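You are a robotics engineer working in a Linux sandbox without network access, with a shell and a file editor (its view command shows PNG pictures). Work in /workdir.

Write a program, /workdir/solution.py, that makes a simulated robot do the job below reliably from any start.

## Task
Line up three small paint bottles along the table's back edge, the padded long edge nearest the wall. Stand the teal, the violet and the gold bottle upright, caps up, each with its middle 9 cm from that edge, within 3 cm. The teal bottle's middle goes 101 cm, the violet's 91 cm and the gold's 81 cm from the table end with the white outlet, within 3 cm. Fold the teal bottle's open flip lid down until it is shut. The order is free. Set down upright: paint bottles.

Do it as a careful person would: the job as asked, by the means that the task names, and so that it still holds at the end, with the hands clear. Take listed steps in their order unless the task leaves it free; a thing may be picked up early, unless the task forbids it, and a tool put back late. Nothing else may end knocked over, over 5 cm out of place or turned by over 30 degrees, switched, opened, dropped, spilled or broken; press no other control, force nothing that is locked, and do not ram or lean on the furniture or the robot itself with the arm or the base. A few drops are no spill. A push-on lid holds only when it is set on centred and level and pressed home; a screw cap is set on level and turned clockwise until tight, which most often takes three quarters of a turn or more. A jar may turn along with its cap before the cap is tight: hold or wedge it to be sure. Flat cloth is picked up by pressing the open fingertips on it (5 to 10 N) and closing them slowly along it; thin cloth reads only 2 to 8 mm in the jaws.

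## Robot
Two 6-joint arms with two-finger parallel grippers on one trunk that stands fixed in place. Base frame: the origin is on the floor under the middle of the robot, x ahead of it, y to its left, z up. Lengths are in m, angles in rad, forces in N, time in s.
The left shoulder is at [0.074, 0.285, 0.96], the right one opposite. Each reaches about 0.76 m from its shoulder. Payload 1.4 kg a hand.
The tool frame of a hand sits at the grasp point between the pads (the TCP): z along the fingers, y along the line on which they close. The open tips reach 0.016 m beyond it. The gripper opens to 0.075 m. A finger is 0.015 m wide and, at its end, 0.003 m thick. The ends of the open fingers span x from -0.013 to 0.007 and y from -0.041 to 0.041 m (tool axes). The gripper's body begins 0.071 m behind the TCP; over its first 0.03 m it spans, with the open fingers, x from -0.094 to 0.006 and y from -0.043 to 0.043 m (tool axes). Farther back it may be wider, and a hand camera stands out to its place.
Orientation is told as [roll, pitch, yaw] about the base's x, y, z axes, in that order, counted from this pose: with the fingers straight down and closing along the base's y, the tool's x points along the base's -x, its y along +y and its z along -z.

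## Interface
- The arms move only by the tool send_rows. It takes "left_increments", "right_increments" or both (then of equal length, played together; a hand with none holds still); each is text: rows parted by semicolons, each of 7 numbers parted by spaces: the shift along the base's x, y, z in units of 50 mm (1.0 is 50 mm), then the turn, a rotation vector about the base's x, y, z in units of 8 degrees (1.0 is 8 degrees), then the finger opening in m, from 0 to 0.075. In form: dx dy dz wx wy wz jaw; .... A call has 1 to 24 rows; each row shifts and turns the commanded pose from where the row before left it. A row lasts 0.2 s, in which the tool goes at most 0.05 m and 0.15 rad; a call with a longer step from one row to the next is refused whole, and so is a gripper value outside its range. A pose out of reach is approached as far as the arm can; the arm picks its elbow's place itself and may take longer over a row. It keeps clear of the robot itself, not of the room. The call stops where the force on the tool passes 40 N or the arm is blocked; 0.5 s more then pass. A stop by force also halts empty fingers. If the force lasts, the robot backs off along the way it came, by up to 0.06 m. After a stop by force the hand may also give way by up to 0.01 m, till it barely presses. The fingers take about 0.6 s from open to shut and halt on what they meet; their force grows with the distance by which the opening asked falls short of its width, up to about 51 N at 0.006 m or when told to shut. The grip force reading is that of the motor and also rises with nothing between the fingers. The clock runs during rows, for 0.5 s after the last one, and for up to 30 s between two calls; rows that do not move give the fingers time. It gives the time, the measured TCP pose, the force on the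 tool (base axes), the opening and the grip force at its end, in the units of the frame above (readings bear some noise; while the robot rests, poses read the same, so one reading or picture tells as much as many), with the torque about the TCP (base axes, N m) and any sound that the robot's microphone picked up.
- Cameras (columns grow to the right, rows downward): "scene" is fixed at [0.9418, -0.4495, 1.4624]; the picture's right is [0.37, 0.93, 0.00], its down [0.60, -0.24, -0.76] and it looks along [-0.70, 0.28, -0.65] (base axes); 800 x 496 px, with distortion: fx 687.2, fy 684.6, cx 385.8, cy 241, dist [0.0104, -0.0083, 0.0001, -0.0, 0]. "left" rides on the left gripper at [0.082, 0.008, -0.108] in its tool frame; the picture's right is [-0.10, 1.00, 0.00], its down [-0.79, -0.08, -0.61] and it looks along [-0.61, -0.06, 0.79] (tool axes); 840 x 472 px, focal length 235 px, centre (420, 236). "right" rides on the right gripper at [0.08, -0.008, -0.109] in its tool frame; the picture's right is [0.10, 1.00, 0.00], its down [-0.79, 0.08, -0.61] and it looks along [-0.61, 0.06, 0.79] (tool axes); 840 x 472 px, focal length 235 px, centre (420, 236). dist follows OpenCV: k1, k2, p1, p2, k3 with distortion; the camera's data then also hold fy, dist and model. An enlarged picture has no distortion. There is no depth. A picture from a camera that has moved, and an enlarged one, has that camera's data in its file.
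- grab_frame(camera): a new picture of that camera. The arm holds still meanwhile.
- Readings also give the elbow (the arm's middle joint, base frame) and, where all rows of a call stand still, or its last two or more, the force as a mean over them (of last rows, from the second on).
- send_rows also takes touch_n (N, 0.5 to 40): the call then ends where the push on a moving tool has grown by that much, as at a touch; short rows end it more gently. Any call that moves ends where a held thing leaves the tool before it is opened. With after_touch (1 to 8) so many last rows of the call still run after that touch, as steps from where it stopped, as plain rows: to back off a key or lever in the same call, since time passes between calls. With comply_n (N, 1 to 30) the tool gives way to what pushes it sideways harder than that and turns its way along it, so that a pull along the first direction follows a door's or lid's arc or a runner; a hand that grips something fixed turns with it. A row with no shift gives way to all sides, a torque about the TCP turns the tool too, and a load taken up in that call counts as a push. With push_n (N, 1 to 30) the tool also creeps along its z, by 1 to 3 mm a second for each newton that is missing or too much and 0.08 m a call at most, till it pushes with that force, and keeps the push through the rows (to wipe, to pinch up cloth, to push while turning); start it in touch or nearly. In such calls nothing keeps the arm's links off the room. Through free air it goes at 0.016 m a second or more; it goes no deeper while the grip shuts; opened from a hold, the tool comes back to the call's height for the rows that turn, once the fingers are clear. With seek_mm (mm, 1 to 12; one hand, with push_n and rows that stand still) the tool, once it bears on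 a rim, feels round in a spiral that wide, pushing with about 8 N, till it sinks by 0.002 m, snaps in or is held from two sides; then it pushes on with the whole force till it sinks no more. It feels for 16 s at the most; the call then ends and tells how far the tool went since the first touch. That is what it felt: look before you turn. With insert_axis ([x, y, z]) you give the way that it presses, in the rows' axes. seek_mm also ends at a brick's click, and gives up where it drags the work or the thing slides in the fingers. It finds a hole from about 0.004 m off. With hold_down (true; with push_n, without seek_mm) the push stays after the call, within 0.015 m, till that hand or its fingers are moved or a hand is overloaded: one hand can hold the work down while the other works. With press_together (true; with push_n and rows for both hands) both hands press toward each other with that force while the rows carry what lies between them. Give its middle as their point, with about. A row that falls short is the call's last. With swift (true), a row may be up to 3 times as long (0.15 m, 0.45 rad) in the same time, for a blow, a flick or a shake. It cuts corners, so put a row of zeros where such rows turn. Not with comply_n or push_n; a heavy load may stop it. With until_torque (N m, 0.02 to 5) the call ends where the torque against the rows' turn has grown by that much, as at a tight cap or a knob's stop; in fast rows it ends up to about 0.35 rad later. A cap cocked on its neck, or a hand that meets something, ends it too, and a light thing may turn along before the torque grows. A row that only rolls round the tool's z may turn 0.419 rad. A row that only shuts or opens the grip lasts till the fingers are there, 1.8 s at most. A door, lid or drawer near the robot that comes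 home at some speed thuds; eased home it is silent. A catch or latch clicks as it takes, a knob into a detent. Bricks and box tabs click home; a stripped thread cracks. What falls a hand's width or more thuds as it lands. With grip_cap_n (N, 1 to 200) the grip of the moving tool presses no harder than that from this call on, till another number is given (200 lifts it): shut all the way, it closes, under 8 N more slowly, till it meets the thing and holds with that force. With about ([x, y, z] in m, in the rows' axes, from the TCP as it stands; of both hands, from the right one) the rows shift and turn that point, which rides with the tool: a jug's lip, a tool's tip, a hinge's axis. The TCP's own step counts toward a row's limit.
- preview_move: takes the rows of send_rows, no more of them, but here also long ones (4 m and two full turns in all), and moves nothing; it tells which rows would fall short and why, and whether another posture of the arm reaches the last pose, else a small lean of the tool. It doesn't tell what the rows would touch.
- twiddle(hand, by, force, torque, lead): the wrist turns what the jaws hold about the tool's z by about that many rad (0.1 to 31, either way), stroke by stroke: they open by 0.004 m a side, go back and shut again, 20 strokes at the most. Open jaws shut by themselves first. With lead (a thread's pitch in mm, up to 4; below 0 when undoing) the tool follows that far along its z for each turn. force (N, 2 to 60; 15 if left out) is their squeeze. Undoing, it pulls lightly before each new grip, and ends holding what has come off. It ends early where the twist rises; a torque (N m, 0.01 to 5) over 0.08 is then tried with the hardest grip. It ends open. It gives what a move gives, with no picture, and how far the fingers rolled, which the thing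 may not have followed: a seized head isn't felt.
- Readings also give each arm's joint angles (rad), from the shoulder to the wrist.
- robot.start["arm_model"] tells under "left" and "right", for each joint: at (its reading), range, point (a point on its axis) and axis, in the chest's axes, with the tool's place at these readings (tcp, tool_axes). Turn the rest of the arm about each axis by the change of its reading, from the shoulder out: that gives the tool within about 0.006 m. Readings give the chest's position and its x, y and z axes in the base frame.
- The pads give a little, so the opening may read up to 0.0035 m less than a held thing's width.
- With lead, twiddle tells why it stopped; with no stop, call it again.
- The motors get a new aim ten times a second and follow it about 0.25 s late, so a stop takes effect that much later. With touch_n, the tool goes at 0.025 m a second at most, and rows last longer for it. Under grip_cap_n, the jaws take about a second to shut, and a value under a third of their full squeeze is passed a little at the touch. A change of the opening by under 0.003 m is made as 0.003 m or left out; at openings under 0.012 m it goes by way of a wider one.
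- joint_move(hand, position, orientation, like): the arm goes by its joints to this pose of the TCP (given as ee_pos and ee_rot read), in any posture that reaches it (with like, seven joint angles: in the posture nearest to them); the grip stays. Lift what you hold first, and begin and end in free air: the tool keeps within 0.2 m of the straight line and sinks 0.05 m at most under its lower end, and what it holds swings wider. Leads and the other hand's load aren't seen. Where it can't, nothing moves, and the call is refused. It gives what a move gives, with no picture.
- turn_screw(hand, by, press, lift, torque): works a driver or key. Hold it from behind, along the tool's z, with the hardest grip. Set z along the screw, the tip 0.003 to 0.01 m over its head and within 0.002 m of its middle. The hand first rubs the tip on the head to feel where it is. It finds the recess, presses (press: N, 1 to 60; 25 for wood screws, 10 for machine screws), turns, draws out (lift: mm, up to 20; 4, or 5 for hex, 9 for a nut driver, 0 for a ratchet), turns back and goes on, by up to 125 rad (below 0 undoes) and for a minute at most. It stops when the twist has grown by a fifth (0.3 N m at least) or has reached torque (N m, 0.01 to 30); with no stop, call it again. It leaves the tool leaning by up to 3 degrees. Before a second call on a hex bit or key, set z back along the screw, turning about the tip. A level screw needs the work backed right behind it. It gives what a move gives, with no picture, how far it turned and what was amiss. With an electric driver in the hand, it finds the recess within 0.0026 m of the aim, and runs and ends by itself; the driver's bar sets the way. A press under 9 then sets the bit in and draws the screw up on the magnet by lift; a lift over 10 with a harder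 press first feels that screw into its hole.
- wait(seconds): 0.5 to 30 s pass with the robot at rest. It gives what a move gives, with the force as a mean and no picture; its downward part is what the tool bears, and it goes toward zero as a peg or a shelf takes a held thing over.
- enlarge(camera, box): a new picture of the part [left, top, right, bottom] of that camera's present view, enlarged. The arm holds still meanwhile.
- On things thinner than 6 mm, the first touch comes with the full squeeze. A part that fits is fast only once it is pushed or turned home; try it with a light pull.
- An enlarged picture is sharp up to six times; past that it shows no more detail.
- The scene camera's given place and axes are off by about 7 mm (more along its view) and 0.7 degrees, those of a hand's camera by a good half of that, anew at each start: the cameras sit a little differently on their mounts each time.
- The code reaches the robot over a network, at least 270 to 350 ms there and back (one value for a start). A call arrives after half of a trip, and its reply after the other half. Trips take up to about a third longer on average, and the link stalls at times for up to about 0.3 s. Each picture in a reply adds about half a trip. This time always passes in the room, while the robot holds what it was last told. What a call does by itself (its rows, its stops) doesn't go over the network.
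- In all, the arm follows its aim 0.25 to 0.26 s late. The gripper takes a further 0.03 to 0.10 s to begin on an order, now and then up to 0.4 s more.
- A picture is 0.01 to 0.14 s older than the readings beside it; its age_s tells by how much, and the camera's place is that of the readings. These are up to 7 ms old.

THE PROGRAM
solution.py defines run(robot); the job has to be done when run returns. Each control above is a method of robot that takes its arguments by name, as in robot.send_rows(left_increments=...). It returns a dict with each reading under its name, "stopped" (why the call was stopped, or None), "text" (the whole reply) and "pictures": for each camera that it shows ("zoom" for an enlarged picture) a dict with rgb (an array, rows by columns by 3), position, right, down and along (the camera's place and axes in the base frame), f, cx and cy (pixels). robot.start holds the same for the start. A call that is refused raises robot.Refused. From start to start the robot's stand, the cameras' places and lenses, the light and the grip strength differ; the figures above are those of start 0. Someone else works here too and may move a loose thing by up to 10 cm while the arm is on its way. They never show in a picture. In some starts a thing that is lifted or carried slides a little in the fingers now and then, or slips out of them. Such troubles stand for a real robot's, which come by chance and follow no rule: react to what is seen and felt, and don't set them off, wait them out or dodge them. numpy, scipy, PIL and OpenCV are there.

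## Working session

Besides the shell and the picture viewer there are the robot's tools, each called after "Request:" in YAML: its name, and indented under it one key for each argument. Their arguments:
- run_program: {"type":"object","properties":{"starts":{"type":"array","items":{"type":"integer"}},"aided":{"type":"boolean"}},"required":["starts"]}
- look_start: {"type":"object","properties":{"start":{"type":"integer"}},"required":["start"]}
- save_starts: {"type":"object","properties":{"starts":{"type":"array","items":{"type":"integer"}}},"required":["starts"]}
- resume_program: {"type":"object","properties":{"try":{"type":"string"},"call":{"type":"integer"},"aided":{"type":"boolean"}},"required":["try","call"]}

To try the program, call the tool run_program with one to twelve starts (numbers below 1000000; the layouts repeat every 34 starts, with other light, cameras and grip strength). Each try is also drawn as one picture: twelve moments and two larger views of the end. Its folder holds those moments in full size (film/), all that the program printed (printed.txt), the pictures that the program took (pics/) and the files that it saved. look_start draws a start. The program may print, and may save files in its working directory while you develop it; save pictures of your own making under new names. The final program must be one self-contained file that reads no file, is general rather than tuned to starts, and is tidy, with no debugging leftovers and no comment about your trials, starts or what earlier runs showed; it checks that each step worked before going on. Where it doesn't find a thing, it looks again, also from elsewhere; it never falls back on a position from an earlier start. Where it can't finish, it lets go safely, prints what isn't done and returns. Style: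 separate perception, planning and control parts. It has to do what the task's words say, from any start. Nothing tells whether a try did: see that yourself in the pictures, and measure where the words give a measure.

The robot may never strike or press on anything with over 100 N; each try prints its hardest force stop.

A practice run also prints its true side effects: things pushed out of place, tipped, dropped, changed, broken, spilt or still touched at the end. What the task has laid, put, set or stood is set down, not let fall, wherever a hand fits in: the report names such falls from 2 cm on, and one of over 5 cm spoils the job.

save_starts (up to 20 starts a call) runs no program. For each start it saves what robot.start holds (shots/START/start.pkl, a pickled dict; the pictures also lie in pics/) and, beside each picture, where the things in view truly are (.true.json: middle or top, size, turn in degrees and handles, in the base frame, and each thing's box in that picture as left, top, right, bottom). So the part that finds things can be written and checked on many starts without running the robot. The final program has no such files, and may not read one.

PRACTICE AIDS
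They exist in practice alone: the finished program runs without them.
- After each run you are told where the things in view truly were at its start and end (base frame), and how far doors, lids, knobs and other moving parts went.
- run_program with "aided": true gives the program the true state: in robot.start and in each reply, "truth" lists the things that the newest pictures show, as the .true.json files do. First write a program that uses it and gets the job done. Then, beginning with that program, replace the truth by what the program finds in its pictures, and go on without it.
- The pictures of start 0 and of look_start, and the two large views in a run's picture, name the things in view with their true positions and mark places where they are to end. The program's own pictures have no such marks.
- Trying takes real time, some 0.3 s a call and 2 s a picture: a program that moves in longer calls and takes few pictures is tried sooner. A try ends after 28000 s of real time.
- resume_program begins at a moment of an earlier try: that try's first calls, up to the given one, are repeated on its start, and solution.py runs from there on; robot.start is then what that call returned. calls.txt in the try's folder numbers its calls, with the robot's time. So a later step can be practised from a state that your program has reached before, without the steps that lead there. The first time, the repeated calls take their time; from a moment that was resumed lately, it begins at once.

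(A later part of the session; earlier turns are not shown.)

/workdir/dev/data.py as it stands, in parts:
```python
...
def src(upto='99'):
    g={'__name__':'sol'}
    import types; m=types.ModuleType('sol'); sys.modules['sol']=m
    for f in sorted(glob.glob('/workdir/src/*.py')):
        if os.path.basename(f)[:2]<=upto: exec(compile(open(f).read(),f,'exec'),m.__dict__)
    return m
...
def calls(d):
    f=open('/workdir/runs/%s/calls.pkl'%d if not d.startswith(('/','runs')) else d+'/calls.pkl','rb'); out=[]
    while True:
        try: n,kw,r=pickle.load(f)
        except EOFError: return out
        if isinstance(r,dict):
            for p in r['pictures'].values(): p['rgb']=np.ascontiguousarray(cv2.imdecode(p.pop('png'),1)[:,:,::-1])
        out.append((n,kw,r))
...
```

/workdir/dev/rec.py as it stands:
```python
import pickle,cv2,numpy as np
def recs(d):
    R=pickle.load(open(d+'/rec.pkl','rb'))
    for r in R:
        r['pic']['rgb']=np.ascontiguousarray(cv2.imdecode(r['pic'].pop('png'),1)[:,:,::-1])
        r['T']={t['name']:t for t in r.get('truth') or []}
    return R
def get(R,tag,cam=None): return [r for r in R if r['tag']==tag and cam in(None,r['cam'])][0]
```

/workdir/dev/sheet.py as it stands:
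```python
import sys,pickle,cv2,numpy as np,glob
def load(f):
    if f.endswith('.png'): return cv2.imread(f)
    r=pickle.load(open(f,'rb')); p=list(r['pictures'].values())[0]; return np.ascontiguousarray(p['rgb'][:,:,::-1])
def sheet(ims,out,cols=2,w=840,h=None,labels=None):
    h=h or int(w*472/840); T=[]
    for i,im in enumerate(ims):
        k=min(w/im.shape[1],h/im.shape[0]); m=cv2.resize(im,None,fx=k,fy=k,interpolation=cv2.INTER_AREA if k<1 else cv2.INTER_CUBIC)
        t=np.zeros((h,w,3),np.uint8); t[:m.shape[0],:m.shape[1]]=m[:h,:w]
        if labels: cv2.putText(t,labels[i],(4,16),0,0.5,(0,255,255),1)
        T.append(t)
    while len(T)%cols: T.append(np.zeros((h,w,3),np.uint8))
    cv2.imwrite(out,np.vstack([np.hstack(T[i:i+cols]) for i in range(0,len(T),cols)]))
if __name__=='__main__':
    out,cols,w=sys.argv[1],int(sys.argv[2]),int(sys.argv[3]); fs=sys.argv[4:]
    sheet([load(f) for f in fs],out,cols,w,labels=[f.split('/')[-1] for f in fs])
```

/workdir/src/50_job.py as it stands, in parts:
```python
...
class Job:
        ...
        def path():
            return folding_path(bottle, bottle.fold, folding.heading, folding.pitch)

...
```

```bash
cd /workdir; cat src/28_eyes.py src/23_lid.py; for s in 5 6; do grep -n -E "TROUBLE|press|heard" runs/014_start$s/log.txt | cut -c1-200 | head -8; done
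```

```text
class Eyes:
    """Takes the pictures, finds things in them and keeps the survey up to date."""

    SURE = 0.26         # the likeness from which a find counts
    EXPECTED = 0.13     # the same for a bottle that shows where it should

    def __init__(self, robot, survey, hands):
        self.robot, self.survey, self.hands = robot, survey, hands
        self.backdrops = {hand: 0.0 for hand in HANDS}      # each pixel at its brightest, with the jaws wide open

    def look(self, camera, by_lines=True, picture=None):
        picture = picture or self.robot.grab_frame(camera=camera)["pictures"][camera]
        if camera not in HANDS:
            return self.survey.adopt(View(picture))
        hand = self.hands[camera]
        view = self.survey.adopt(View(picture, camera), hand.angles, hand.read_tool, by_lines)
        if hand.read("grip_width") > WIDEST - 0.001:
            self.backdrops[camera] = np.maximum(self.backdrops[camera], view.colours.max(2))
        return view

    def note_fingertips(self, view):
        """Learns how the camera sits from where it sees its own wide open fingers."""
        place = self.survey.tool_place(view)
        for side in (-1, 1):
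            tip = np.array([0.007, side * (WIDEST / 2 + 0.0015), 0.0135])
            base = tip + [-0.002, side * 0.004, -0.022]
            pixel = fingertip_pixel(view, self.backdrops[view.hand], *(place + view.tool_axes @ p for p in (tip, base)))
            if pixel is not None:
                self.survey.see_fingertip(view, tip, pixel)

    def note_edge(self, view):
        """Measures the table's back edge, the one toward the robot, where this view shows it."""
        survey = self.survey
        known = survey.spread("edge") < 0.1
        offsets = survey["edge"] + np.arange(-0.05, 0.05, 0.001) if known else np.arange(0.1, 0.6, 0.001)
        border = table_border(survey.locate(view), survey["table"], X, offsets, view.origin[1] + np.arange(-0.3, 0.3, 0.004))
        return border is not None and border[1] > 0.12 and survey.see_border(view, "edge", X, border[0])

    def find_end(self, view, side):
        """The table's end on that side as an offset for the survey, and whether it has the outlet; or None."""
        survey = self.survey
        offsets = -side * survey.locate(view).origin[1] + np.arange(-0.55, 0.1, 0.001)
        border = table_border(view, survey["table"], -side * Y, offsets, survey["edge"] + np.arange(0.0, 0.4, 0.004))
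        if border is None:
            return None
        return border[0], shows_outlet(view, np.array([survey["edge"], -side * border[0], survey["table"]]), side)

    def find(self, view, colour, lid_open):
        """The bottle at rest as this view shows it, anywhere on the table; or None."""
        survey = self.survey
        area = ([survey["edge"], -0.6], [survey["edge"] + 0.42, 0.6])
        bottle = find_bottle(survey.locate(view), colour, lid_open, survey["table"], area, 0.004 + survey.spread("table"))
        if bottle is None or bottle.likeness < self.SURE or unit(view.origin - bottle.middle)[2] < 0.35:
            return None
        return bottle

    def find_all(self, views, lid_open):
        """The bottles by colour; for each, what most views agree on."""
        bottles = {}
        for colour in FROM_END:
            finds = [(view, self.find(view, colour, lid_open and colour == OPEN_LID)) for view in views]
            finds = [(view, bottle) for view, bottle in finds if bottle]
            groups = [[(view, other) for view, other in finds if is_like(bottle, other, 0.045, 25)] for _, bottle in finds]
            agreeing = max(groups, key=lambda group: sum(bottle.likeness for _, bottle in group), default=[])
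            for view, bottle in sorted(agreeing, key=lambda find: find[1].likeness):
                self.survey.see_bottle(view, bottle)
                bottles[colour] = bottle
        return {colour: replace(bottle, middle=np.r_[self.survey[colour], self.survey["table"] + rest_height(bottle.axis)])
                for colour, bottle in bottles.items()}

    def for_hand(self, view, bottle):
        """The bottle of this view with its lid, placed so that the hand's poses lead to it."""
        fold = find_lid(view, bottle) if bottle.lid_open else None
        slack = self.hands[view.hand].pose[:3] - self.survey.tool_place(view)
        return replace(bottle, middle=bottle.middle + slack, fold=fold)

    def sight(self, hand, expected, by_lines=True):
        """A close look at a bottle at rest; None if it isn't about where it was."""
        view = self.look(hand, by_lines)
        maps, bottle = evidence(view, expected.colour), expected
        for scale in (1.0, 0.4):
            bottle = fit_bottle(view, maps, bottle, scale * np.diag([0.009, 0.009, 0.005]), [] if bottle.standing else scale * 0.15 * UP)
        if bottle.likeness < (self.EXPECTED if bottle.standing else self.SURE) or not is_like(bottle, expected, 0.025, 15):
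            return None
        return self.for_hand(view, self.survey.see_bottle(view, bottle))

    def sight_held(self, hand, expected, upright):
        """A look at the bottle in that hand; None if it doesn't show."""
        view = self.look(hand, by_lines=upright)
        closing = view.tool_axes[:, 1]
        expected = replace(expected, axis=unit(expected.axis - closing * (closing @ expected.axis)))
        bottle = fit_held(view, expected, closing, upright)
        return self.for_hand(view, bottle) if bottle.likeness > self.EXPECTED else None

    def sight_from_side(self, hand, expected):
        """A level look at a standing bottle that the other hand holds; None if it doesn't show."""
        view = self.look(hand, by_lines=False)
        maps = evidence(view, expected.colour)
        bottle = fit_bottle(view, maps, fit_bottle(view, maps, expected, 0.009 * np.eye(3), []), 0.004 * np.eye(3), [])
        return replace(self.for_hand(view, bottle), fold=expected.fold) if bottle.likeness > self.EXPECTED else None


def fit_held(view, bottle, closing, upright):
    """Fits a bottle between the fingers, which close along the given direction.

    Its camera sees it nearly end on: the cap tells where it is. Where it hangs upright over
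    the plain table, the first edge on the way from the table to the cap is its foot, and tells its lean.
    """
    maps = evidence(view, bottle.colour)

    def shifted(guess, scale):
        ways = np.array([0.009 * guess.axis, 0.006 * np.cross(closing, guess.axis), 0.003 * closing])
        return fit_bottle(view, maps, guess, scale * ways, [])

    bottle = shifted(bottle, 1.0)
    crown = bottle.crown
    side = np.sign((view.origin - crown) @ np.cross(closing, bottle.axis))
    axes = turn(side * np.radians(np.arange(-24, 13))[:, None] * closing) @ bottle.axis
    outward, arc = side * np.cross(closing, axes)[:, None], np.radians(np.arange(-32, 33, 4))[:, None]
    feet = (crown - (bottle.top - 0.002) * axes)[:, None] + RADIUS * (np.cos(arc) * outward + np.sin(arc) * closing)
    sharpness = view.edge_fit(feet, 0.001 * (np.cos(arc) * closing - np.sin(arc) * outward))
    fits = [shifted(replace(bottle, middle=crown - (bottle.top - MIDDLE) * axes[k], axis=axes[k]), 0.4)
            for k in range(5, len(axes))
            if upright and sharpness[k] > 0.45 >= sharpness[k - 1] and sharpness[k - 5:k - 2].max() < 0.3]
    return next((fit for fit in fits if fit.likeness > 0.8 * bottle.likeness), bottle)


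def find_lid(view, bottle):
    """The way in which the open lid folds, from its hinge across the cap; None if none stands up."""
    frame = np.linalg.svd(bottle.axis[None])[2][1:]
    bearing, angle = (np.radians(grid).reshape(-1, 1) for grid in np.meshgrid(np.arange(0, 360, 4), np.arange(45, 151, 7)))
    fold = np.hstack([np.cos(bearing), np.sin(bearing)]) @ frame
    out, across = np.cos(angle) * fold + np.sin(angle) * bottle.axis, np.cross(bottle.axis, fold)
    crown = bottle.middle + (HINGE_HEIGHT - MIDDLE) * bottle.axis
    centres, back = crown + CAP_RADIUS * (out - fold) + 0.001 * out, np.cross(out, across)
    t = np.linspace(0, 2 * np.pi, 36, endpoint=False)[:, None]
    spokes = np.cos(t) * out[:, None] + np.sin(t) * across[:, None]
    facing = (back * unit(view.origin - centres)).sum(1)
    rims = [centres[:, None] + depth * back[:, None] + CAP_RADIUS * spokes for depth in (0, LENGTH - HINGE_HEIGHT)]
    tangents = np.cross(back[:, None], spokes) * CAP_RADIUS * t[1]
    edges = sum(view.edge_fit(rim, tangents) for rim in rims) / 2

    grey = evidence(view, bottle.colour)[CAP].copy()
    cap = crown + CAP_RADIUS * np.hstack([np.cos(t), np.sin(t)]) @ frame
    cap = view.project(np.vstack([cap, cap + (CAP_BASE - HINGE_HEIGHT) * bottle.axis]))
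    cv2.fillConvexPoly(grey, cv2.convexHull(np.int32(np.round(cap))), 0.0)
    disc = np.concatenate([centres[:, None] + 0.002 * back[:, None] + r * spokes for r in (0.005, 0.009, 0.0115)], 1)
    merit = view.sample(grey, disc).mean(1) * (0.25 + 0.75 * np.abs(facing)) * edges
    best = np.argmax(merit)
    return fold[best] if merit[best] > 0.09 else None
86:#115 send_rows stopped: None heard: click
87:#112-117 press(30.0000) -> True left at [  0.358  -0.108   0.879 -54.937 -70.013] w0.0090 [0.0s]
93:#97-122 shut_lid(Folding(cost=np.float64(0.9419552197170966), holder='right', hold=array([  0.363,  -0.099,   0.815, -75.   ,  50.   ]), presser='left', heading=np.float64(-55.0), pitch=-70.0)) -> 
84:#117 send_rows stopped: stopped in row 3 (left hand): the arm was blocked; the commanded pose is now the measured one heard: click
85:#114-117 press(30.0000) -> False left at [  0.352  -0.154   0.882 -54.7   -71.78 ] w0.0085 [0.0s]
91:#100-122 shut_lid TROUBLE the lid didn't snap shut
108:#143 send_rows stopped: stopped in row 3 (left hand): the arm was blocked; the commanded pose is now the measured one heard: None
109:#139-143 press(30.0000) -> False left at [  0.359  -0.148   0.881 -54.872 -70.994] w0.0085 [0.0s]
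115:#126-148 shut_lid TROUBLE the lid didn't snap shut
132:#170 send_rows stopped: stopped in row 3 (left hand): the arm was blocked; the commanded pose is now the measured one heard: None
133:#166-170 press(30.0000) -> False left at [  0.363  -0.147   0.883 -44.959 -71.455] w0.0085 [0.0s]
```

```bash
cd /workdir; cat dev/data.py | head -70; cat dev/hook.py | head -60
```

```text
"""dev: cached views with truth"""
import sys,os,pickle,json,glob,numpy as np,cv2
sys.path.insert(0,'/workdir/dev')
from rec import recs
from sheet import sheet
np.set_printoptions(precision=3,suppress=True,linewidth=200)
def src(upto='99'):
    g={'__name__':'sol'}
    import types; m=types.ModuleType('sol'); sys.modules['sol']=m
    for f in sorted(glob.glob('/workdir/src/*.py')):
        if os.path.basename(f)[:2]<=upto: exec(compile(open(f).read(),f,'exec'),m.__dict__)
    return m
def truth_axis(T,n):
    if n+' paint bottle' not in T: return None
    t=T[n+' paint bottle']; c=np.array(t['centre'])
    if n+' bottle cap' not in T: return None
    d=np.array(T[n+' bottle cap']['centre'])-c
    if not 0.04<np.linalg.norm(d)<0.047: return None
    if t['tilt']>=88 and abs(c[2]-0.7785)<0.002:
        y=np.radians(t['yaw']+90); e=np.array([np.cos(y),np.sin(y),0])
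        if e@d>0.043: d=e
    if t['tilt']==0: d=np.array([0,0,1.])
    return c,d/np.linalg.norm(d)
def old():
    out=[]
    for s in (0,2,4,5,6,7):
        T={}
        for r in recs('/workdir/runs/008_start%d'%s):
            T={**T,**r['T']}; out.append(dict(start=s,tag=r['tag'],cam=r['cam'],pic=r['pic'],st=r['st'],T=r['T'],TT=T))
    return out
def shots():
    out=[]
    for s in range(34):
        st=pickle.load(open('/workdir/shots/%d/start.pkl'%s,'rb')); TT={}; o=[]
        for c in ('scene','left','right'):
            T=json.load(open('/workdir/shots/%d/pics/000_%s.true.json'%(s,c))); T=T if isinstance(T,list) else T['things']
            T={t['name']:t for t in T}; TT.update(T); o.append(dict(start=s,tag='start',cam=c,pic=st['pictures'][c],st=st,T=T,TT=TT))
        out+=o
    return out
def draw_bottle(S,v,im,c,ax,k=1,o=(0,0),col=(0,0,255),top=0.103):
    e1=S.unit(np.cross(ax,[0.3,0.2,0.9])); e2=np.cross(ax,e1); t=np.linspace(0,2*np.pi,40)
    for h,r in((0.0,.0155),(S.LABEL_SPAN[0],.0165),(S.LABEL_SPAN[1],.0165),(S.SHOULDER,.0165),(.084,.013),(top,.013)):
        P=c+ax*(h-.048)+r*(np.cos(t)[:,None]*e1+np.sin(t)[:,None]*e2)
        vis=(((v.origin-P)*(P-c-ax*(h-.048))).sum(1)>0)|(h==top and (v.origin-c)@ax>top-.048)
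        uv=(v.project(P)+.5-o)*k-.5
        for i in range(39):
            if vis[i]: cv2.line(im,tuple(np.int32(uv[i]*16)),tuple(np.int32(uv[i+1]*16)),col,1,cv2.LINE_AA,4)
def crop(S,v,im,c,ax,size=300,pad=1.3,**kw):
    uv=v.project(np.array([c-.05*ax,c+.058*ax])); m=uv.mean(0); r=max(np.abs(uv-m).max(),0.03*v.focal[0]/np.linalg.norm(c-v.origin))*pad+4
    k=size/(2*r); o=m+.5-r
    out=cv2.warpAffine(im,np.array([[k,0,(.5-o[0])*k-.5],[0,k,(.5-o[1])*k-.5]]),(size,size),flags=cv2.INTER_LINEAR)
    draw_bottle(S,v,out,c,ax,k,o,**kw); return out
def calls(d):
    f=open('/workdir/runs/%s/calls.pkl'%d if not d.startswith(('/','runs')) else d+'/calls.pkl','rb'); out=[]
    while True:
        try: n,kw,r=pickle.load(f)
        except EOFError: return out
        if isinstance(r,dict):
            for p in r['pictures'].values(): p['rgb']=np.ascontiguousarray(cv2.imdecode(p.pop('png'),1)[:,:,::-1])
        out.append((n,kw,r))
class End(BaseException): pass
class Replay:
    class Refused(Exception): pass
    def __init__(s,d): s.C=calls(d); s.start=s.C[0][2]; s.n=0; s.truth={t['name']:t for t in s.start.get('truth') or []}
    def __getattr__(s,name):
        def call(**kw):
            s.n+=1
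            if s.n>=len(s.C): raise End('end of record')
            n,k,r=s.C[s.n]
            if n!=name or set(k)-{'touch_n'}!=set(kw)-{'touch_n'} or k.get('camera')!=kw.get('camera'): raise End('diverged at %d: %s %s vs %s %s'%(s.n,n,list(k),name,list(kw)))


# ---- dev only ----
import pickle as _pk, sys as _sys, traceback as _tb
class _Rec:
    def __init__(s, robot):
        s.r = robot; s.start = robot.start; s.Refused = robot.Refused; s.f = open('calls.pkl', 'wb'); s.n = 0; s.truth = {}
        s.save('start', {}, robot.start)
    def save(s, name, kw, r):
        r = dict(r); P = {}
        for c, p in (r.get('pictures') or {}).items():
            p = dict(p); p['png'] = cv2.imencode('.png', p.pop('rgb')[:, :, ::-1])[1]; P[c] = p
        r['pictures'] = P; _pk.dump((name, kw, r), s.f); s.f.flush()
        s.truth.update({t['name']: t for t in r.get('truth') or []})
    def __getattr__(s, name):
        def call(**kw):
            s.n += 1
            try: r = getattr(s.r, name)(**kw)
            except s.Refused as e:
                print('#%d REFUSED' % s.n, name, e); _pk.dump((name, kw, str(e)), s.f); raise
            s.save(name, kw, r)
            if r.get('stopped') or r.get('heard'): print('#%d' % s.n, name, 'stopped:', r.get('stopped'), 'heard:', r.get('heard'))
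            return r
        return call
_run = run
def run(robot):
    global REC
    so = _sys.stdout; _sys.stdout = open('log.txt', 'w', buffering=1)
    np.set_printoptions(precision=3, suppress=True, linewidth=200)
    try:
        REC = _Rec(robot); _run(REC)
    except Exception:
        print(_tb.format_exc()); so.write('EXC ' + _tb.format_exc()[-300:])
    finally: _sys.stdout = so
```

```bash
cd /workdir; cat src/10_robot.py src/26_survey.py
```

```text
# =====================================================================================
# Robot model
# =====================================================================================

JOINTS = [0, 1, 3, 4, 5, 6]     # the third of the seven readings is no joint
WIDEST = 0.075
FINGERTIP = np.array([0.007, 0.0, 0.016])   # the end of the fingers' straight edge, on the camera's side


def other_than(hand):
    return HANDS[1 - HANDS.index(hand)]


def hand_balls(jaw):
    """The hand as balls: rows of x, y, z in the tool's frame and radius."""
    finger = [(-0.003, 0.002, 0.009, 0.007), (-0.005, 0.003, -0.006, 0.009), (-0.008, 0.005, -0.024, 0.012),
              (-0.010, 0.009, -0.048, 0.015), (-0.034, 0.009, -0.053, 0.014), (-0.056, 0.009, -0.058, 0.013),
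              (-0.076, 0.009, -0.063, 0.012)]
    balls = [(x, side * (jaw / 2 + y), z, r) for x, y, z, r in finger for side in (-1, 1)]
    balls += [(x, y, -0.088, 0.022) for x in (-0.016, -0.044, -0.072) for y in (-0.023, 0.023)]
    balls += [(-0.044, 0, -0.115, 0.034), (-0.044, 0, -0.15, 0.036), (-0.06, 0, -0.185, 0.048),
              (-0.045, 0, -0.24, 0.045)]
    balls += [(x, 0, -0.108, 0.013) for x in (0.01, 0.035, 0.06)] + [(0.086, 0, -0.113, 0.02)]
    return np.array(balls)


class Arm:
    """Kinematics of one arm as its motors read it; every method takes many postures at once."""

    def __init__(self, model, chest):
        self.home = np.array(model["at"])[JOINTS]
        self.limits = np.array(model["range"])[JOINTS]
        self.pivots = np.array(model["point"])[JOINTS] + chest
        self.axes = unit(np.array(model["axis"])[JOINTS])
        self.tool = np.array(model["tcp"]) + chest
        self.tool_axes = nearest_rotation(np.array(model["tool_axes"]).T)

    def forward(self, angles):
        """The tool's places and axes, and the joints' pivots and axes."""
        rotation, shift = np.eye(3)[None], np.zeros((len(angles), 3))
        pivots, axes = [], []
        for pivot, axis, change in zip(self.pivots, self.axes, (angles - self.home).T):
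            pivots.append(rotation @ pivot + shift)
            rotation = rotation @ turn(change[:, None] * axis)
            axes.append(rotation @ axis)
            shift = pivots[-1] - rotation @ pivot
        return rotation @ self.tool + shift, rotation @ self.tool_axes, np.stack(pivots, 1), np.stack(axes, 1)

    def jacobian(self, angles, point=None):
        """How a point that rides on the tool shifts (rows 0 to 2) and turns (3 to 5) with each joint."""
        place, _, pivots, axes = self.forward(angles)
        lever = (place if point is None else point)[:, None] - pivots
        return np.concatenate([np.cross(axes, lever), axes], 2).transpose(0, 2, 1)

    def inverse(self, places, orientations, angles, rounds=12):
        """Joint angles near the given ones, and their room to the limits (below 0: out of reach)."""
        scale = np.array([1, 1, 1, 0.2, 0.2, 0.2])
        for _ in range(rounds):
            place, axes, _, _ = self.forward(angles)
            miss = np.hstack([places - place, turn_vector(orientations @ axes.transpose(0, 2, 1))]) * scale
            if np.abs(miss).max() < 1e-4:
                break
            slope = self.jacobian(angles) * scale[:, None]
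            normal = slope.transpose(0, 2, 1) @ slope + 2e-5 * np.eye(6)
            step = np.linalg.solve(normal, slope.transpose(0, 2, 1) @ miss[..., None])[..., 0]
            angles = np.clip(angles + step / np.maximum(1, np.abs(step).max(1, keepdims=True) / 0.5), *self.limits.T)
        room = np.minimum(angles - self.limits[:, 0], self.limits[:, 1] - angles).min(1)
        return angles, np.where(np.abs(miss).max(1) < 1e-3, room, -1.0)


# =====================================================================================
# Perception: where the table is, and how the robot's readings are off
# =====================================================================================

class Survey:
    """One linear Gaussian estimate of the table, the bottles' places and the robot's own errors.

    The motors' readings are off by an unknown angle at each joint and by a shift of the whole arm, and each
    camera by a shift on its mount. Seeing the same things from several postures brings these to light.
    """

    PLAY = np.radians(0.7)      # by about so much a wrist joint is off anew in each posture

    def __init__(self, arms):
        self.arms = arms
        priors = {"table": ([0.75], [0.04]), "edge": ([0.0], [1.0]), "end": ([0.0], [2.0]),
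                  "scene shift": ([0] * 3, [0.006] * 3), "scene turn": ([0] * 3, np.radians([0.5] * 3))}
        for hand in HANDS:
            priors[hand + " joints"] = [0] * 6, np.radians([0.5, 0.6, 0.7, 3.5, 2.5, 3.5])
            priors[hand + " shift"] = [0] * 3, [0.03] * 3
            priors[hand + " mount"] = [0] * 3, [0.0035] * 3
        priors.update({colour: ([0, 0], [1.0, 1.0]) for colour in FROM_END})
        ends = np.cumsum([len(mean) for mean, _ in priors.values()])
        self.slots = {name: slice(end - len(priors[name][0]), end) for name, end in zip(priors, ends)}
        self.state = np.concatenate([mean for mean, _ in priors.values()]).astype(float)
        self.doubt = np.diag(np.concatenate([spread for _, spread in priors.values()]) ** 2)
        for hand, arm in arms.items():      # pointing down before the shoulder, the fingertips are off by millimetres only
            angles, _ = arm.inverse(arm.pivots[1:2] + [0.28, 0, -0.06], FINGERS_DOWN[None], arm.home[None], rounds=40)
            self.observe(self.error_rows(hand, arm.jacobian(angles)[0])[:3], 0, 0.003 ** 2)

    def __getitem__(self, name):
        value = self.state[self.slots[name]]
        return value[0] if len(value) == 1 else value.copy()

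    def rows(self, name, block):
        block = np.atleast_2d(block)
        rows = np.zeros((len(block), len(self.state)))
        rows[:, self.slots[name]] = block
        return rows

    def error_rows(self, hand, jacobian):
        return self.rows(hand + " joints", jacobian) + self.rows(hand + " shift", np.eye(6, 3))

    def observe(self, rows, value, noise):
        """Takes in that rows @ state is value, unless that is too far from what is known."""
        noise = noise * np.eye(len(rows)) if np.isscalar(noise) else noise
        surprise = value - rows @ self.state
        weight = np.linalg.inv(rows @ self.doubt @ rows.T + noise)
        if surprise @ weight @ surprise > 9 + 2 * len(rows):
            return False
        gain = self.doubt @ rows.T @ weight
        self.state = self.state + gain @ surprise
        self.doubt = self.doubt - gain @ rows @ self.doubt
        self.doubt = (self.doubt + self.doubt.T) / 2
        return True

    def forget(self, name):
        slot = self.slots[name]
        self.doubt[slot, :] = self.doubt[:, slot] = 0
        self.doubt[slot, slot] = np.eye(slot.stop - slot.start)

    def spread(self, name):
        return np.sqrt(np.diag(self.doubt)[self.slots[name]].max())

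    def true_arm(self, hand):
        """The arm's model for true joint angles."""
        arm, shift = copy.copy(self.arms[hand]), self[hand + " shift"]
        arm.limits, arm.pivots, arm.tool = arm.limits + self[hand + " joints"][:, None], arm.pivots + shift, arm.tool + shift
        return arm

    def tool_error(self, hand, angles):
        """True minus read pose of the tool at these joint readings: shift and turn vector."""
        return self.error_rows(hand, self.arms[hand].jacobian(angles[None])[0]) @ self.state

    def adopt(self, view, angles=None, tool=None, by_lines=True):
        """Corrects a new view's camera pose. A hand's view comes with its joint and tool readings."""
        if view.hand:
            place, axes = tool
            jacobian = self.arms[view.hand].jacobian(angles[None], view.origin[None])[0]
            rows = self.error_rows(view.hand, jacobian) + self.rows(view.hand + " mount", np.eye(6, 3) @ axes)
            play = self.PLAY ** 2 * jacobian[:, 3:] @ jacobian[:, 3:].T
        else:
            rows = self.rows("scene shift", np.eye(6, 3)) + self.rows("scene turn", np.eye(6, 3, -3))
            play = np.zeros((6, 6))
        shift, view.shift_rows = np.zeros(3), rows[:3]
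        correction = turn(rows[3:] @ self.state)
        read_axes, view.axes = view.axes, correction @ view.axes
        if by_lines:
            noise = play[3:, 3:] + np.radians(0.4) ** 2 * np.eye(3)
            spread = np.sqrt(np.diag(rows[3:] @ self.doubt @ rows[3:].T + noise).max())
            rest, information = view.misalignment(spread)
            correction = turn(rest) @ correction
            view.axes = correction @ read_axes
            noise += np.linalg.inv(information - 0.9 * np.eye(3) / spread ** 2)
            self.observe(rows[3:], turn_vector(correction), noise)
            lever = play[:3, 3:] @ np.linalg.inv(noise)     # a turn that is the wrist's play shifts the camera too
            shift, view.shift_rows = lever @ turn_vector(correction), rows[:3] - lever @ rows[3:]
        if view.hand:
            view.mount, view.tool_axes = (view.origin - place) @ axes, correction @ axes
        view.read_origin = view.origin + shift
        return self.locate(view)

    def locate(self, view):
        """Puts the view's camera where the newest estimate has it."""
        view.origin = view.read_origin + view.shift_rows @ self.state
        return view

    def tool_place(self, view):
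        return view.origin - view.tool_axes @ (view.mount + self[view.hand + " mount"])

    def see_fingertip(self, view, tip, pixel):
        """tip, in the tool's frame, shows at this pixel."""
        across = np.linalg.svd((view.rays(pixel) @ view.tool_axes)[None])[2][1:]
        self.observe(self.rows(view.hand + " mount", across), across @ (tip - view.mount), 0.0007 ** 2)

    def see_border(self, view, name, inward, offset):
        """The table's edge or end shows at this offset along inward, on the table as now known."""
        slant = (offset - view.origin @ inward) / (self["table"] - view.origin[2])
        rows = (self.rows(name, inward.sum()) - self.rows("table", slant) - (inward - slant * UP) @ view.shift_rows)
        value = offset + (rows - self.rows(name, inward.sum())) @ self.state
        noise = 0.003 ** 2 + (0.005 * (view.origin[2] - self["table"]) * (1 + slant ** 2)) ** 2
        return self.observe(rows, value, noise)

    def see_bottle(self, view, bottle):
        """Takes in a bottle at rest, and gives it back as the corrected camera now has it."""
        sight = bottle.middle - view.origin
        distance = np.linalg.norm(sight)
        blur = distance / view.focal[0]
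        noise = (0.0025 ** 2 + (0.006 * distance) ** 2) * np.eye(3) + np.outer(sight, sight) * (30 * blur) ** 2
        rows = self.rows(bottle.colour, np.eye(3)[:, :2]) + self.rows("table", UP[:, None]) - view.shift_rows
        value = view.read_origin + sight - rest_height(bottle.axis) * UP
        if not self.observe(rows, value, noise):
            self.forget(bottle.colour)
            self.observe(rows, value, noise)
        return replace(bottle, middle=self.locate(view).origin + sight)
```

```bash
cd /workdir; cat > /tmp/pr.py <<'E'
import sys; sys.path.insert(0,'/workdir/dev')
from data import *
def show(d,a,b,h='left'):
    C=calls(d); print(d)
    for i in range(a,b):
        n,k,r=C[i]
        if n!='send_rows' : print(i,n); continue
        key=[x for x in k if x.endswith('increments')][0]
        rows=np.array([[float(x) for x in q.split()] for q in k[key].split(';')])
        T={t['name']:t for t in r.get('truth') or []}
        print(i,key[0],len(rows),'d',rows[:,:3].sum(0)*50,'w',(rows[:,3:6].sum(0)*8).round(1),'pos',np.array(r[h+'_ee_pos'])*1000,'F',r[h+'_force'],'RF',r['right_force'],r.get('heard'),(r['stopped'] or '')[:20])
show('014_start0',110,118); show('014_start0',138,146); show('014_start5',111,118); show('014_start6',113,119)
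E
python /tmp/pr.py
```

```text
014_start0
110 grab_frame
111 l 5 d [ -0.805  -3.239 -10.378] w [-0.1  0.4  0.5] pos [ 350.5 -159.8  885.1] F [-0.2, 1.7, 4.2] RF [-0.8, -0.9, 1.2] None 
112 l 3 d [ -5.312   8.503 -20.108] w [ 3.3  2.1 -0. ] pos [ 350.4 -159.9  884. ] F [-0.4, 2.2, 3.2] RF [1.1, -0.4, 0.4] None 
113 l 3 d [ -5.79    9.495 -19.415] w [ 3.3  2.1 -0. ] pos [ 350.4 -159.8  882.9] F [-0.4, 1.2, 5.5] RF [0.0, 0.4, 0.4] None 
114 l 3 d [ -6.324  10.285 -18.656] w [ 3.3  2.1 -0. ] pos [ 349.8 -159.9  881.6] F [-1.6, 1.0, 7.4] RF [-0.2, -1.4, 2.0] None 
115 l 3 d [ -6.35   11.192 -17.835] w [ 3.3  2.1 -0. ] pos [ 349.9 -159.5  880.1] F [-1.6, 1.3, 9.2] RF [-0.1, -1.1, 1.7] None 
116 l 3 d [ -6.908  11.652 -16.954] w [ 3.3  2.1 -0. ] pos [ 352.5 -162.8  885.7] F [0.2, -0.6, 0.5] RF [0.0, 0.0, 0.3] click stopped in row 3 (le
117 l 11 d [-52.302  73.285  89.939] w [ 0.1 -0.1  0. ] pos [297.2 -83.8 958.7] F [0.7, 1.2, -3.0] RF [-0.4, 0.1, 0.3] None 
014_start0
138 grab_frame
139 l 5 d [  2.05   -0.709 -11.076] w [ 0.   0.2 -0. ] pos [ 358.8 -155.8  880.7] F [-2.2, 1.3, 3.3] RF [0.9, -0.8, 1.4] None 
140 l 3 d [ -5.549   8.49  -20.041] w [ 3.3  2.1 -0. ] pos [ 358.5 -155.7  879.6] F [-2.3, 2.9, 3.7] RF [1.5, -1.3, 1.1] None 
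141 l 3 d [ -5.884   9.3   -19.344] w [ 3.3  2.1 -0. ] pos [ 358.2 -155.8  878.8] F [-2.0, 2.3, 5.0] RF [0.5, -1.4, 1.8] None 
142 l 3 d [ -6.194  10.231 -18.581] w [ 3.3  2.1 -0. ] pos [ 357.9 -155.6  877.7] F [-2.3, 0.8, 7.7] RF [0.6, -1.4, 1.0] None 
143 l 3 d [ -6.475  10.878 -17.757] w [ 3.3  2.1 -0. ] pos [ 357.7 -155.6  876.8] F [-2.4, 4.0, 9.7] RF [0.9, -1.5, 0.5] None 
144 l 3 d [ -6.806  11.638 -16.874] w [ 3.3  2.1 -0. ] pos [ 357.3 -155.1  874.9] F [-2.3, 2.1, 12.5] RF [0.8, -1.4, 0.6] None 
145 l 3 d [ -6.945  11.948 -15.938] w [ 3.3  2.1 -0. ] pos [ 360.4 -160.2  885.6] F [-0.8, -0.6, 0.8] RF [-0.5, -0.5, -0.4] None stopped in row 3 (le
014_start5
111 grab_frame
112 l 5 d [  0.973  -2.282 -12.426] w [-0.1  0.5  0.5] pos [ 336.  -111.7  904.4] F [-2.0, 2.5, 2.8] RF [2.8, -0.4, 0.1] None 
113 l 3 d [ -5.135   7.577 -19.494] w [3.3 2.2 0. ] pos [ 335.8 -111.8  902.4] F [-1.1, 1.6, 3.7] RF [1.4, -1.1, 0.9] None 
114 l 3 d [ -5.599   8.553 -18.864] w [3.3 2.2 0. ] pos [ 335.3 -112.   900.8] F [0.1, 0.2, 6.5] RF [2.9, -1.6, -0.1] None 
115 l 3 d [ -5.797   9.573 -18.164] w [3.3 2.2 0. ] pos [ 335.6 -111.4  897.4] F [-0.8, -0.3, 6.8] RF [1.6, 0.3, -0.3] click 
116 l 3 d [ 11.915 -18.086  37.028] w [-6.5 -4.4 -0. ] pos [ 335.7 -111.6  900.3] F [1.6, -1.1, 1.4] RF [4.2, 0.2, -0.8] None 
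117 l 4 d [ 4.615 -7.617 19.494] w [-3.3 -2.2 -0. ] pos [ 336.4 -111.6  901. ] F [-1.0, 0.5, -0.2] RF [2.3, 0.5, 0.5] None 
014_start6
113 grab_frame
114 l 5 d [  0.751  -0.975 -12.168] w [0.5 0.5 0.5] pos [ 366.8 -142.2  859.5] F [-0.7, 2.8, 2.2] RF [-0.7, -0.9, 0.3] None 
115 l 3 d [ -6.19    8.938 -18.544] w [ 3.1  2.1 -0. ] pos [ 366.8 -141.8  858.6] F [0.4, 0.4, 4.2] RF [0.3, -0.5, 1.1] None 
116 l 3 d [ -6.708   9.376 -17.835] w [ 3.1  2.1 -0. ] pos [ 367.2 -141.3  857.4] F [-0.2, 0.6, 6.2] RF [-0.2, -1.4, 1.6] None 
117 l 3 d [ -7.52    9.697 -17.072] w [ 3.1  2.1 -0. ] pos [ 369.  -145.1  859.9] F [1.1, 0.4, 0.5] RF [0.3, -0.8, -0.4] click stopped in row 3 (le
118 l 11 d [-52.114  74.34   89.151] w [ 0. -0. -0.] pos [315.2 -64.4 937.2] F [0.4, 0.9, -2.9] RF [-0.2, -0.8, 0.8] None 
```

```bash
cd /workdir; cat > /tmp/pr2.py <<'E'
import sys; sys.path.insert(0,'/workdir/dev')
from data import *
S=src('40')
for d in ('014_start0','014_start6'):
    C=calls(d); print(d); seen=0
    for i,(n,k,r) in enumerate(C):
        if isinstance(r,dict) and r.get('stopped'):
            j=i
            while C[j-1][0]=='send_rows': j-=1
            cum=np.zeros(6); out=[]
            for m in range(j,i+1):
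                key=[x for x in C[m][1] if x.endswith('increments')][0]
                rows=np.array([[float(x) for x in q.split()] for q in C[m][1][key].split(';')])
                cum+=rows[:,:6].sum(0)*[50,50,50,8,8,8]
                R=C[m][2]
                out.append('%d/%.0f dt%.2f F%.1f z%.1f'%(np.linalg.norm(cum[:3]),np.linalg.norm(cum[3:]),R['clock']-C[m-1][2].get('clock',np.nan),R['left_force'][2],R['left_ee_pos'][2]*1000))
            print(i,' | '.join(out[-4:]), C[i-1][2]['left_joint angles'], C[i-1][2]['left_torque'])
            seen+=1
            if seen>8: break
print(C[i][2]['text'])
print(C[0][2]['arm_model']['left']['range'])
E
python /tmp/pr2.py; ls runs/010_start1 runs/011_start1
```

```text
014_start0
116 53/8 dt1.50 F5.5 z882.9 | 75/12 dt1.50 F7.4 z881.6 | 96/16 dt1.40 F9.2 z880.1 | 118/20 dt2.00 F0.5 z885.7 [1.021, 0.55, 0.0, 2.068, -0.698, 1.618, 0.01] [-0.06, -0.05, -0.02]
145 75/12 dt1.40 F7.7 z877.7 | 97/16 dt1.50 F9.7 z876.8 | 118/20 dt1.40 F12.5 z874.9 | 139/24 dt1.90 F0.8 z885.6 [0.993, 0.559, 0.0, 2.056, -0.677, 1.571, -0.003] [0.0, 0.04, 0.04]
174 53/8 dt1.40 F5.2 z879.0 | 74/11 dt1.50 F7.1 z878.1 | 96/15 dt1.40 F9.3 z877.5 | 117/19 dt1.90 F0.7 z886.1 [1.052, 0.562, 0.0, 2.056, -0.688, 1.806, 0.077] [0.0, -0.02, 0.08]
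203 73/12 dt1.40 F7.5 z878.7 | 94/16 dt1.50 F9.7 z877.9 | 115/19 dt1.40 F12.7 z876.4 | 135/23 dt2.00 F0.0 z886.3 [1.049, 0.553, 0.0, 2.058, -0.663, 1.796, 0.077] [-0.05, -0.01, 0.03]
232 75/12 dt1.50 F7.5 z877.8 | 96/16 dt1.50 F10.7 z876.4 | 116/20 dt1.40 F11.6 z875.1 | 137/24 dt2.00 F0.6 z887.4 [1.047, 0.56, 0.0, 2.047, -0.66, 1.792, 0.077] [-0.02, 0.04, 0.02]
261 75/12 dt1.40 F8.3 z878.3 | 95/16 dt1.50 F9.2 z877.7 | 116/20 dt1.40 F11.5 z875.7 | 136/23 dt1.90 F0.5 z886.5 [1.051, 0.55, 0.0, 2.063, -0.663, 1.799, 0.073] [-0.02, 0.04, 0.03]
289 72/11 dt1.50 F8.4 z879.1 | 93/15 dt1.40 F9.3 z878.0 | 114/19 dt1.50 F10.8 z876.6 | 134/23 dt1.90 F0.1 z887.6 [1.051, 0.541, 0.0, 2.079, -0.674, 1.803, 0.082] [-0.04, -0.01, 0.01]
317 73/11 dt1.40 F7.7 z877.4 | 94/15 dt1.40 F8.9 z876.3 | 115/19 dt1.60 F11.0 z874.5 | 135/23 dt2.00 F0.3 z885.3 [1.045, 0.555, 0.0, 2.063, -0.672, 1.789, 0.073] [-0.08, -0.03, -0.01]
345 72/12 dt1.50 F7.5 z878.5 | 93/15 dt1.40 F9.3 z877.9 | 114/19 dt1.50 F10.8 z875.9 | 134/23 dt1.90 F0.1 z887.7 [1.047, 0.536, 0.0, 2.086, -0.674, 1.794, 0.08] [-0.06, 0.01, -0.01]
014_start6
117 12/1 dtnan F2.2 z859.5 | 32/4 dt1.50 F4.2 z858.6 | 52/8 dt1.40 F6.2 z857.4 | 73/12 dt2.00 F0.5 z859.9 [0.97, 0.578, 0.0, 2.039, -0.607, 1.59, -0.023] [0.02, -0.05, 0.0]
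143 32/4 dt1.40 F3.5 z855.2 | 53/8 dt1.50 F5.6 z854.4 | 73/11 dt1.50 F8.0 z853.7 | 94/15 dt1.90 F-0.8 z858.8 [0.949, 0.583, 0.0, 2.039, -0.602, 1.569, -0.026] [-0.04, 0.0, -0.01]
170 30/4 dt1.50 F4.9 z855.8 | 51/8 dt1.50 F7.6 z855.4 | 71/12 dt1.40 F7.6 z854.4 | 91/15 dt2.00 F-0.6 z860.6 [0.997, 0.59, 0.0, 2.021, -0.583, 1.775, 0.045] [-0.17, -0.12, -0.02]
197 30/4 dt1.50 F0.7 z855.4 | 51/7 dt1.40 F4.9 z854.8 | 71/11 dt1.50 F7.9 z854.0 | 92/15 dt1.90 F-0.5 z860.3 [0.997, 0.588, 0.0, 2.026, -0.588, 1.773, 0.045] [-0.1, -0.06, 0.03]
224 31/4 dt1.50 F4.7 z855.5 | 52/8 dt1.50 F4.9 z854.9 | 72/11 dt1.40 F7.5 z854.1 | 92/15 dt2.00 F0.1 z860.7 [0.998, 0.585, 0.0, 2.03, -0.585, 1.77, 0.047] [-0.14, -0.06, -0.03]
250 32/4 dt1.50 F4.1 z855.6 | 52/8 dt1.50 F6.3 z855.2 | 73/11 dt1.40 F7.9 z854.5 | 93/15 dt2.00 F-0.2 z859.6 [0.997, 0.583, 0.0, 2.035, -0.592, 1.777, 0.045] [-0.17, -0.11, -0.02]
276 30/4 dt1.50 F2.6 z855.7 | 50/7 dt1.50 F6.3 z855.2 | 71/11 dt1.40 F7.9 z854.5 | 90/15 dt2.00 F0.5 z861.1 [0.998, 0.578, 0.0, 2.04, -0.59, 1.777, 0.044] [-0.15, -0.09, -0.01]
302 30/4 dt1.50 F4.8 z855.6 | 50/8 dt1.50 F5.2 z855.1 | 70/11 dt1.50 F7.7 z854.7 | 90/15 dt2.00 F-0.2 z861.4 [1.0, 0.576, 0.0, 2.042, -0.59, 1.78, 0.047] [-0.03, -0.05, -0.05]
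328 30/4 dt1.50 F3.3 z856.0 | 51/8 dt1.40 F5.6 z855.3 | 71/11 dt1.50 F9.4 z854.7 | 91/15 dt2.00 F-0.4 z861.4 [0.993, 0.574, 0.0, 2.046, -0.588, 1.77, 0.042] [-0.05, 0.0, -0.05]
clock: 709.8
left_ee_pos: [0.3776, -0.1328, 0.8614]
left_ee_rot: [0.07, -1.152, -0.85]
left_force: [-1.1, -1.0, -0.4]
left_torque: [-0.14, 0.04, 0.02]
left_grip_width: 0.0085
left_grasp_force: 0.0
left_joint angles: [0.995, 0.574, 0.0, 2.044, -0.621, 1.773, 0.059]
left_elbow: [0.149, 0.1631, 1.182]
right_ee_pos: [0.3552, -0.1362, 0.8228]
right_ee_rot: [-0.018, 0.885, -1.358]
right_force: [0.2, 0.2, 0.7]
right_torque: [-0.02, -0.02, -0.01]
right_grip_width: 0.0316
right_grasp_force: 58.2
right_joint angles: [0.035, 0.7, 0.0, 2.0, 0.682, 0.71, 1.272]
right_elbow: [0.2499, -0.2931, 1.1619]
left joints allow a turn about the tool's z of: [2.094, -1.92]
chest position: [-0.0, -0.0002, 0.96]
chest axes: [[1.0, 0.0, 0.0], [0.0, 1.0, 0.0], [0.0, 0.0, 1.0]]
stops so far: 9
stopped in row 3 (left hand): the arm was blocked; the commanded pose is now the measured one
[[-2.58309, 3.01942], [-1.53589, 2.05949], [0.0, 0.0], [0.03491, 3.05433], [-1.53589, 1.53589], [0.03491, 3.10669], [-2.05949, 2.05949]]
runs/010_start1:
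calls.txt
film
film.png
log.txt
p00_right_a.pkl
p01_left_a.pkl
p02_right_b.pkl
p03_left_b.pkl
p04_right_c.pkl
p05_left_c.pkl
p06_left_d.pkl
p07_left_d.pkl
p08_left_d.pkl
p09_left_d.pkl
p10_left_d.pkl
p11_left_d.pkl
p12_left_d.pkl
p13_left_d.pkl
p14_left_d.pkl
p15_left_d.pkl
p16_left_d.pkl
p17_left_d.pkl
p18_left_d.pkl
p19_left_d.pkl
p20_right_e.pkl
p21_left_e.pkl
pics
printed.txt
solution.py

runs/011_start1:
calls.txt
film
film.png
log.txt
p00_left_d.pkl
p01_left_d.pkl
p02_left_d.pkl
p03_left_d.pkl
p04_left_d.pkl
p05_left_d.pkl
p06_right_e.pkl
p07_left_e.pkl
pics
printed.txt
solution.py
```

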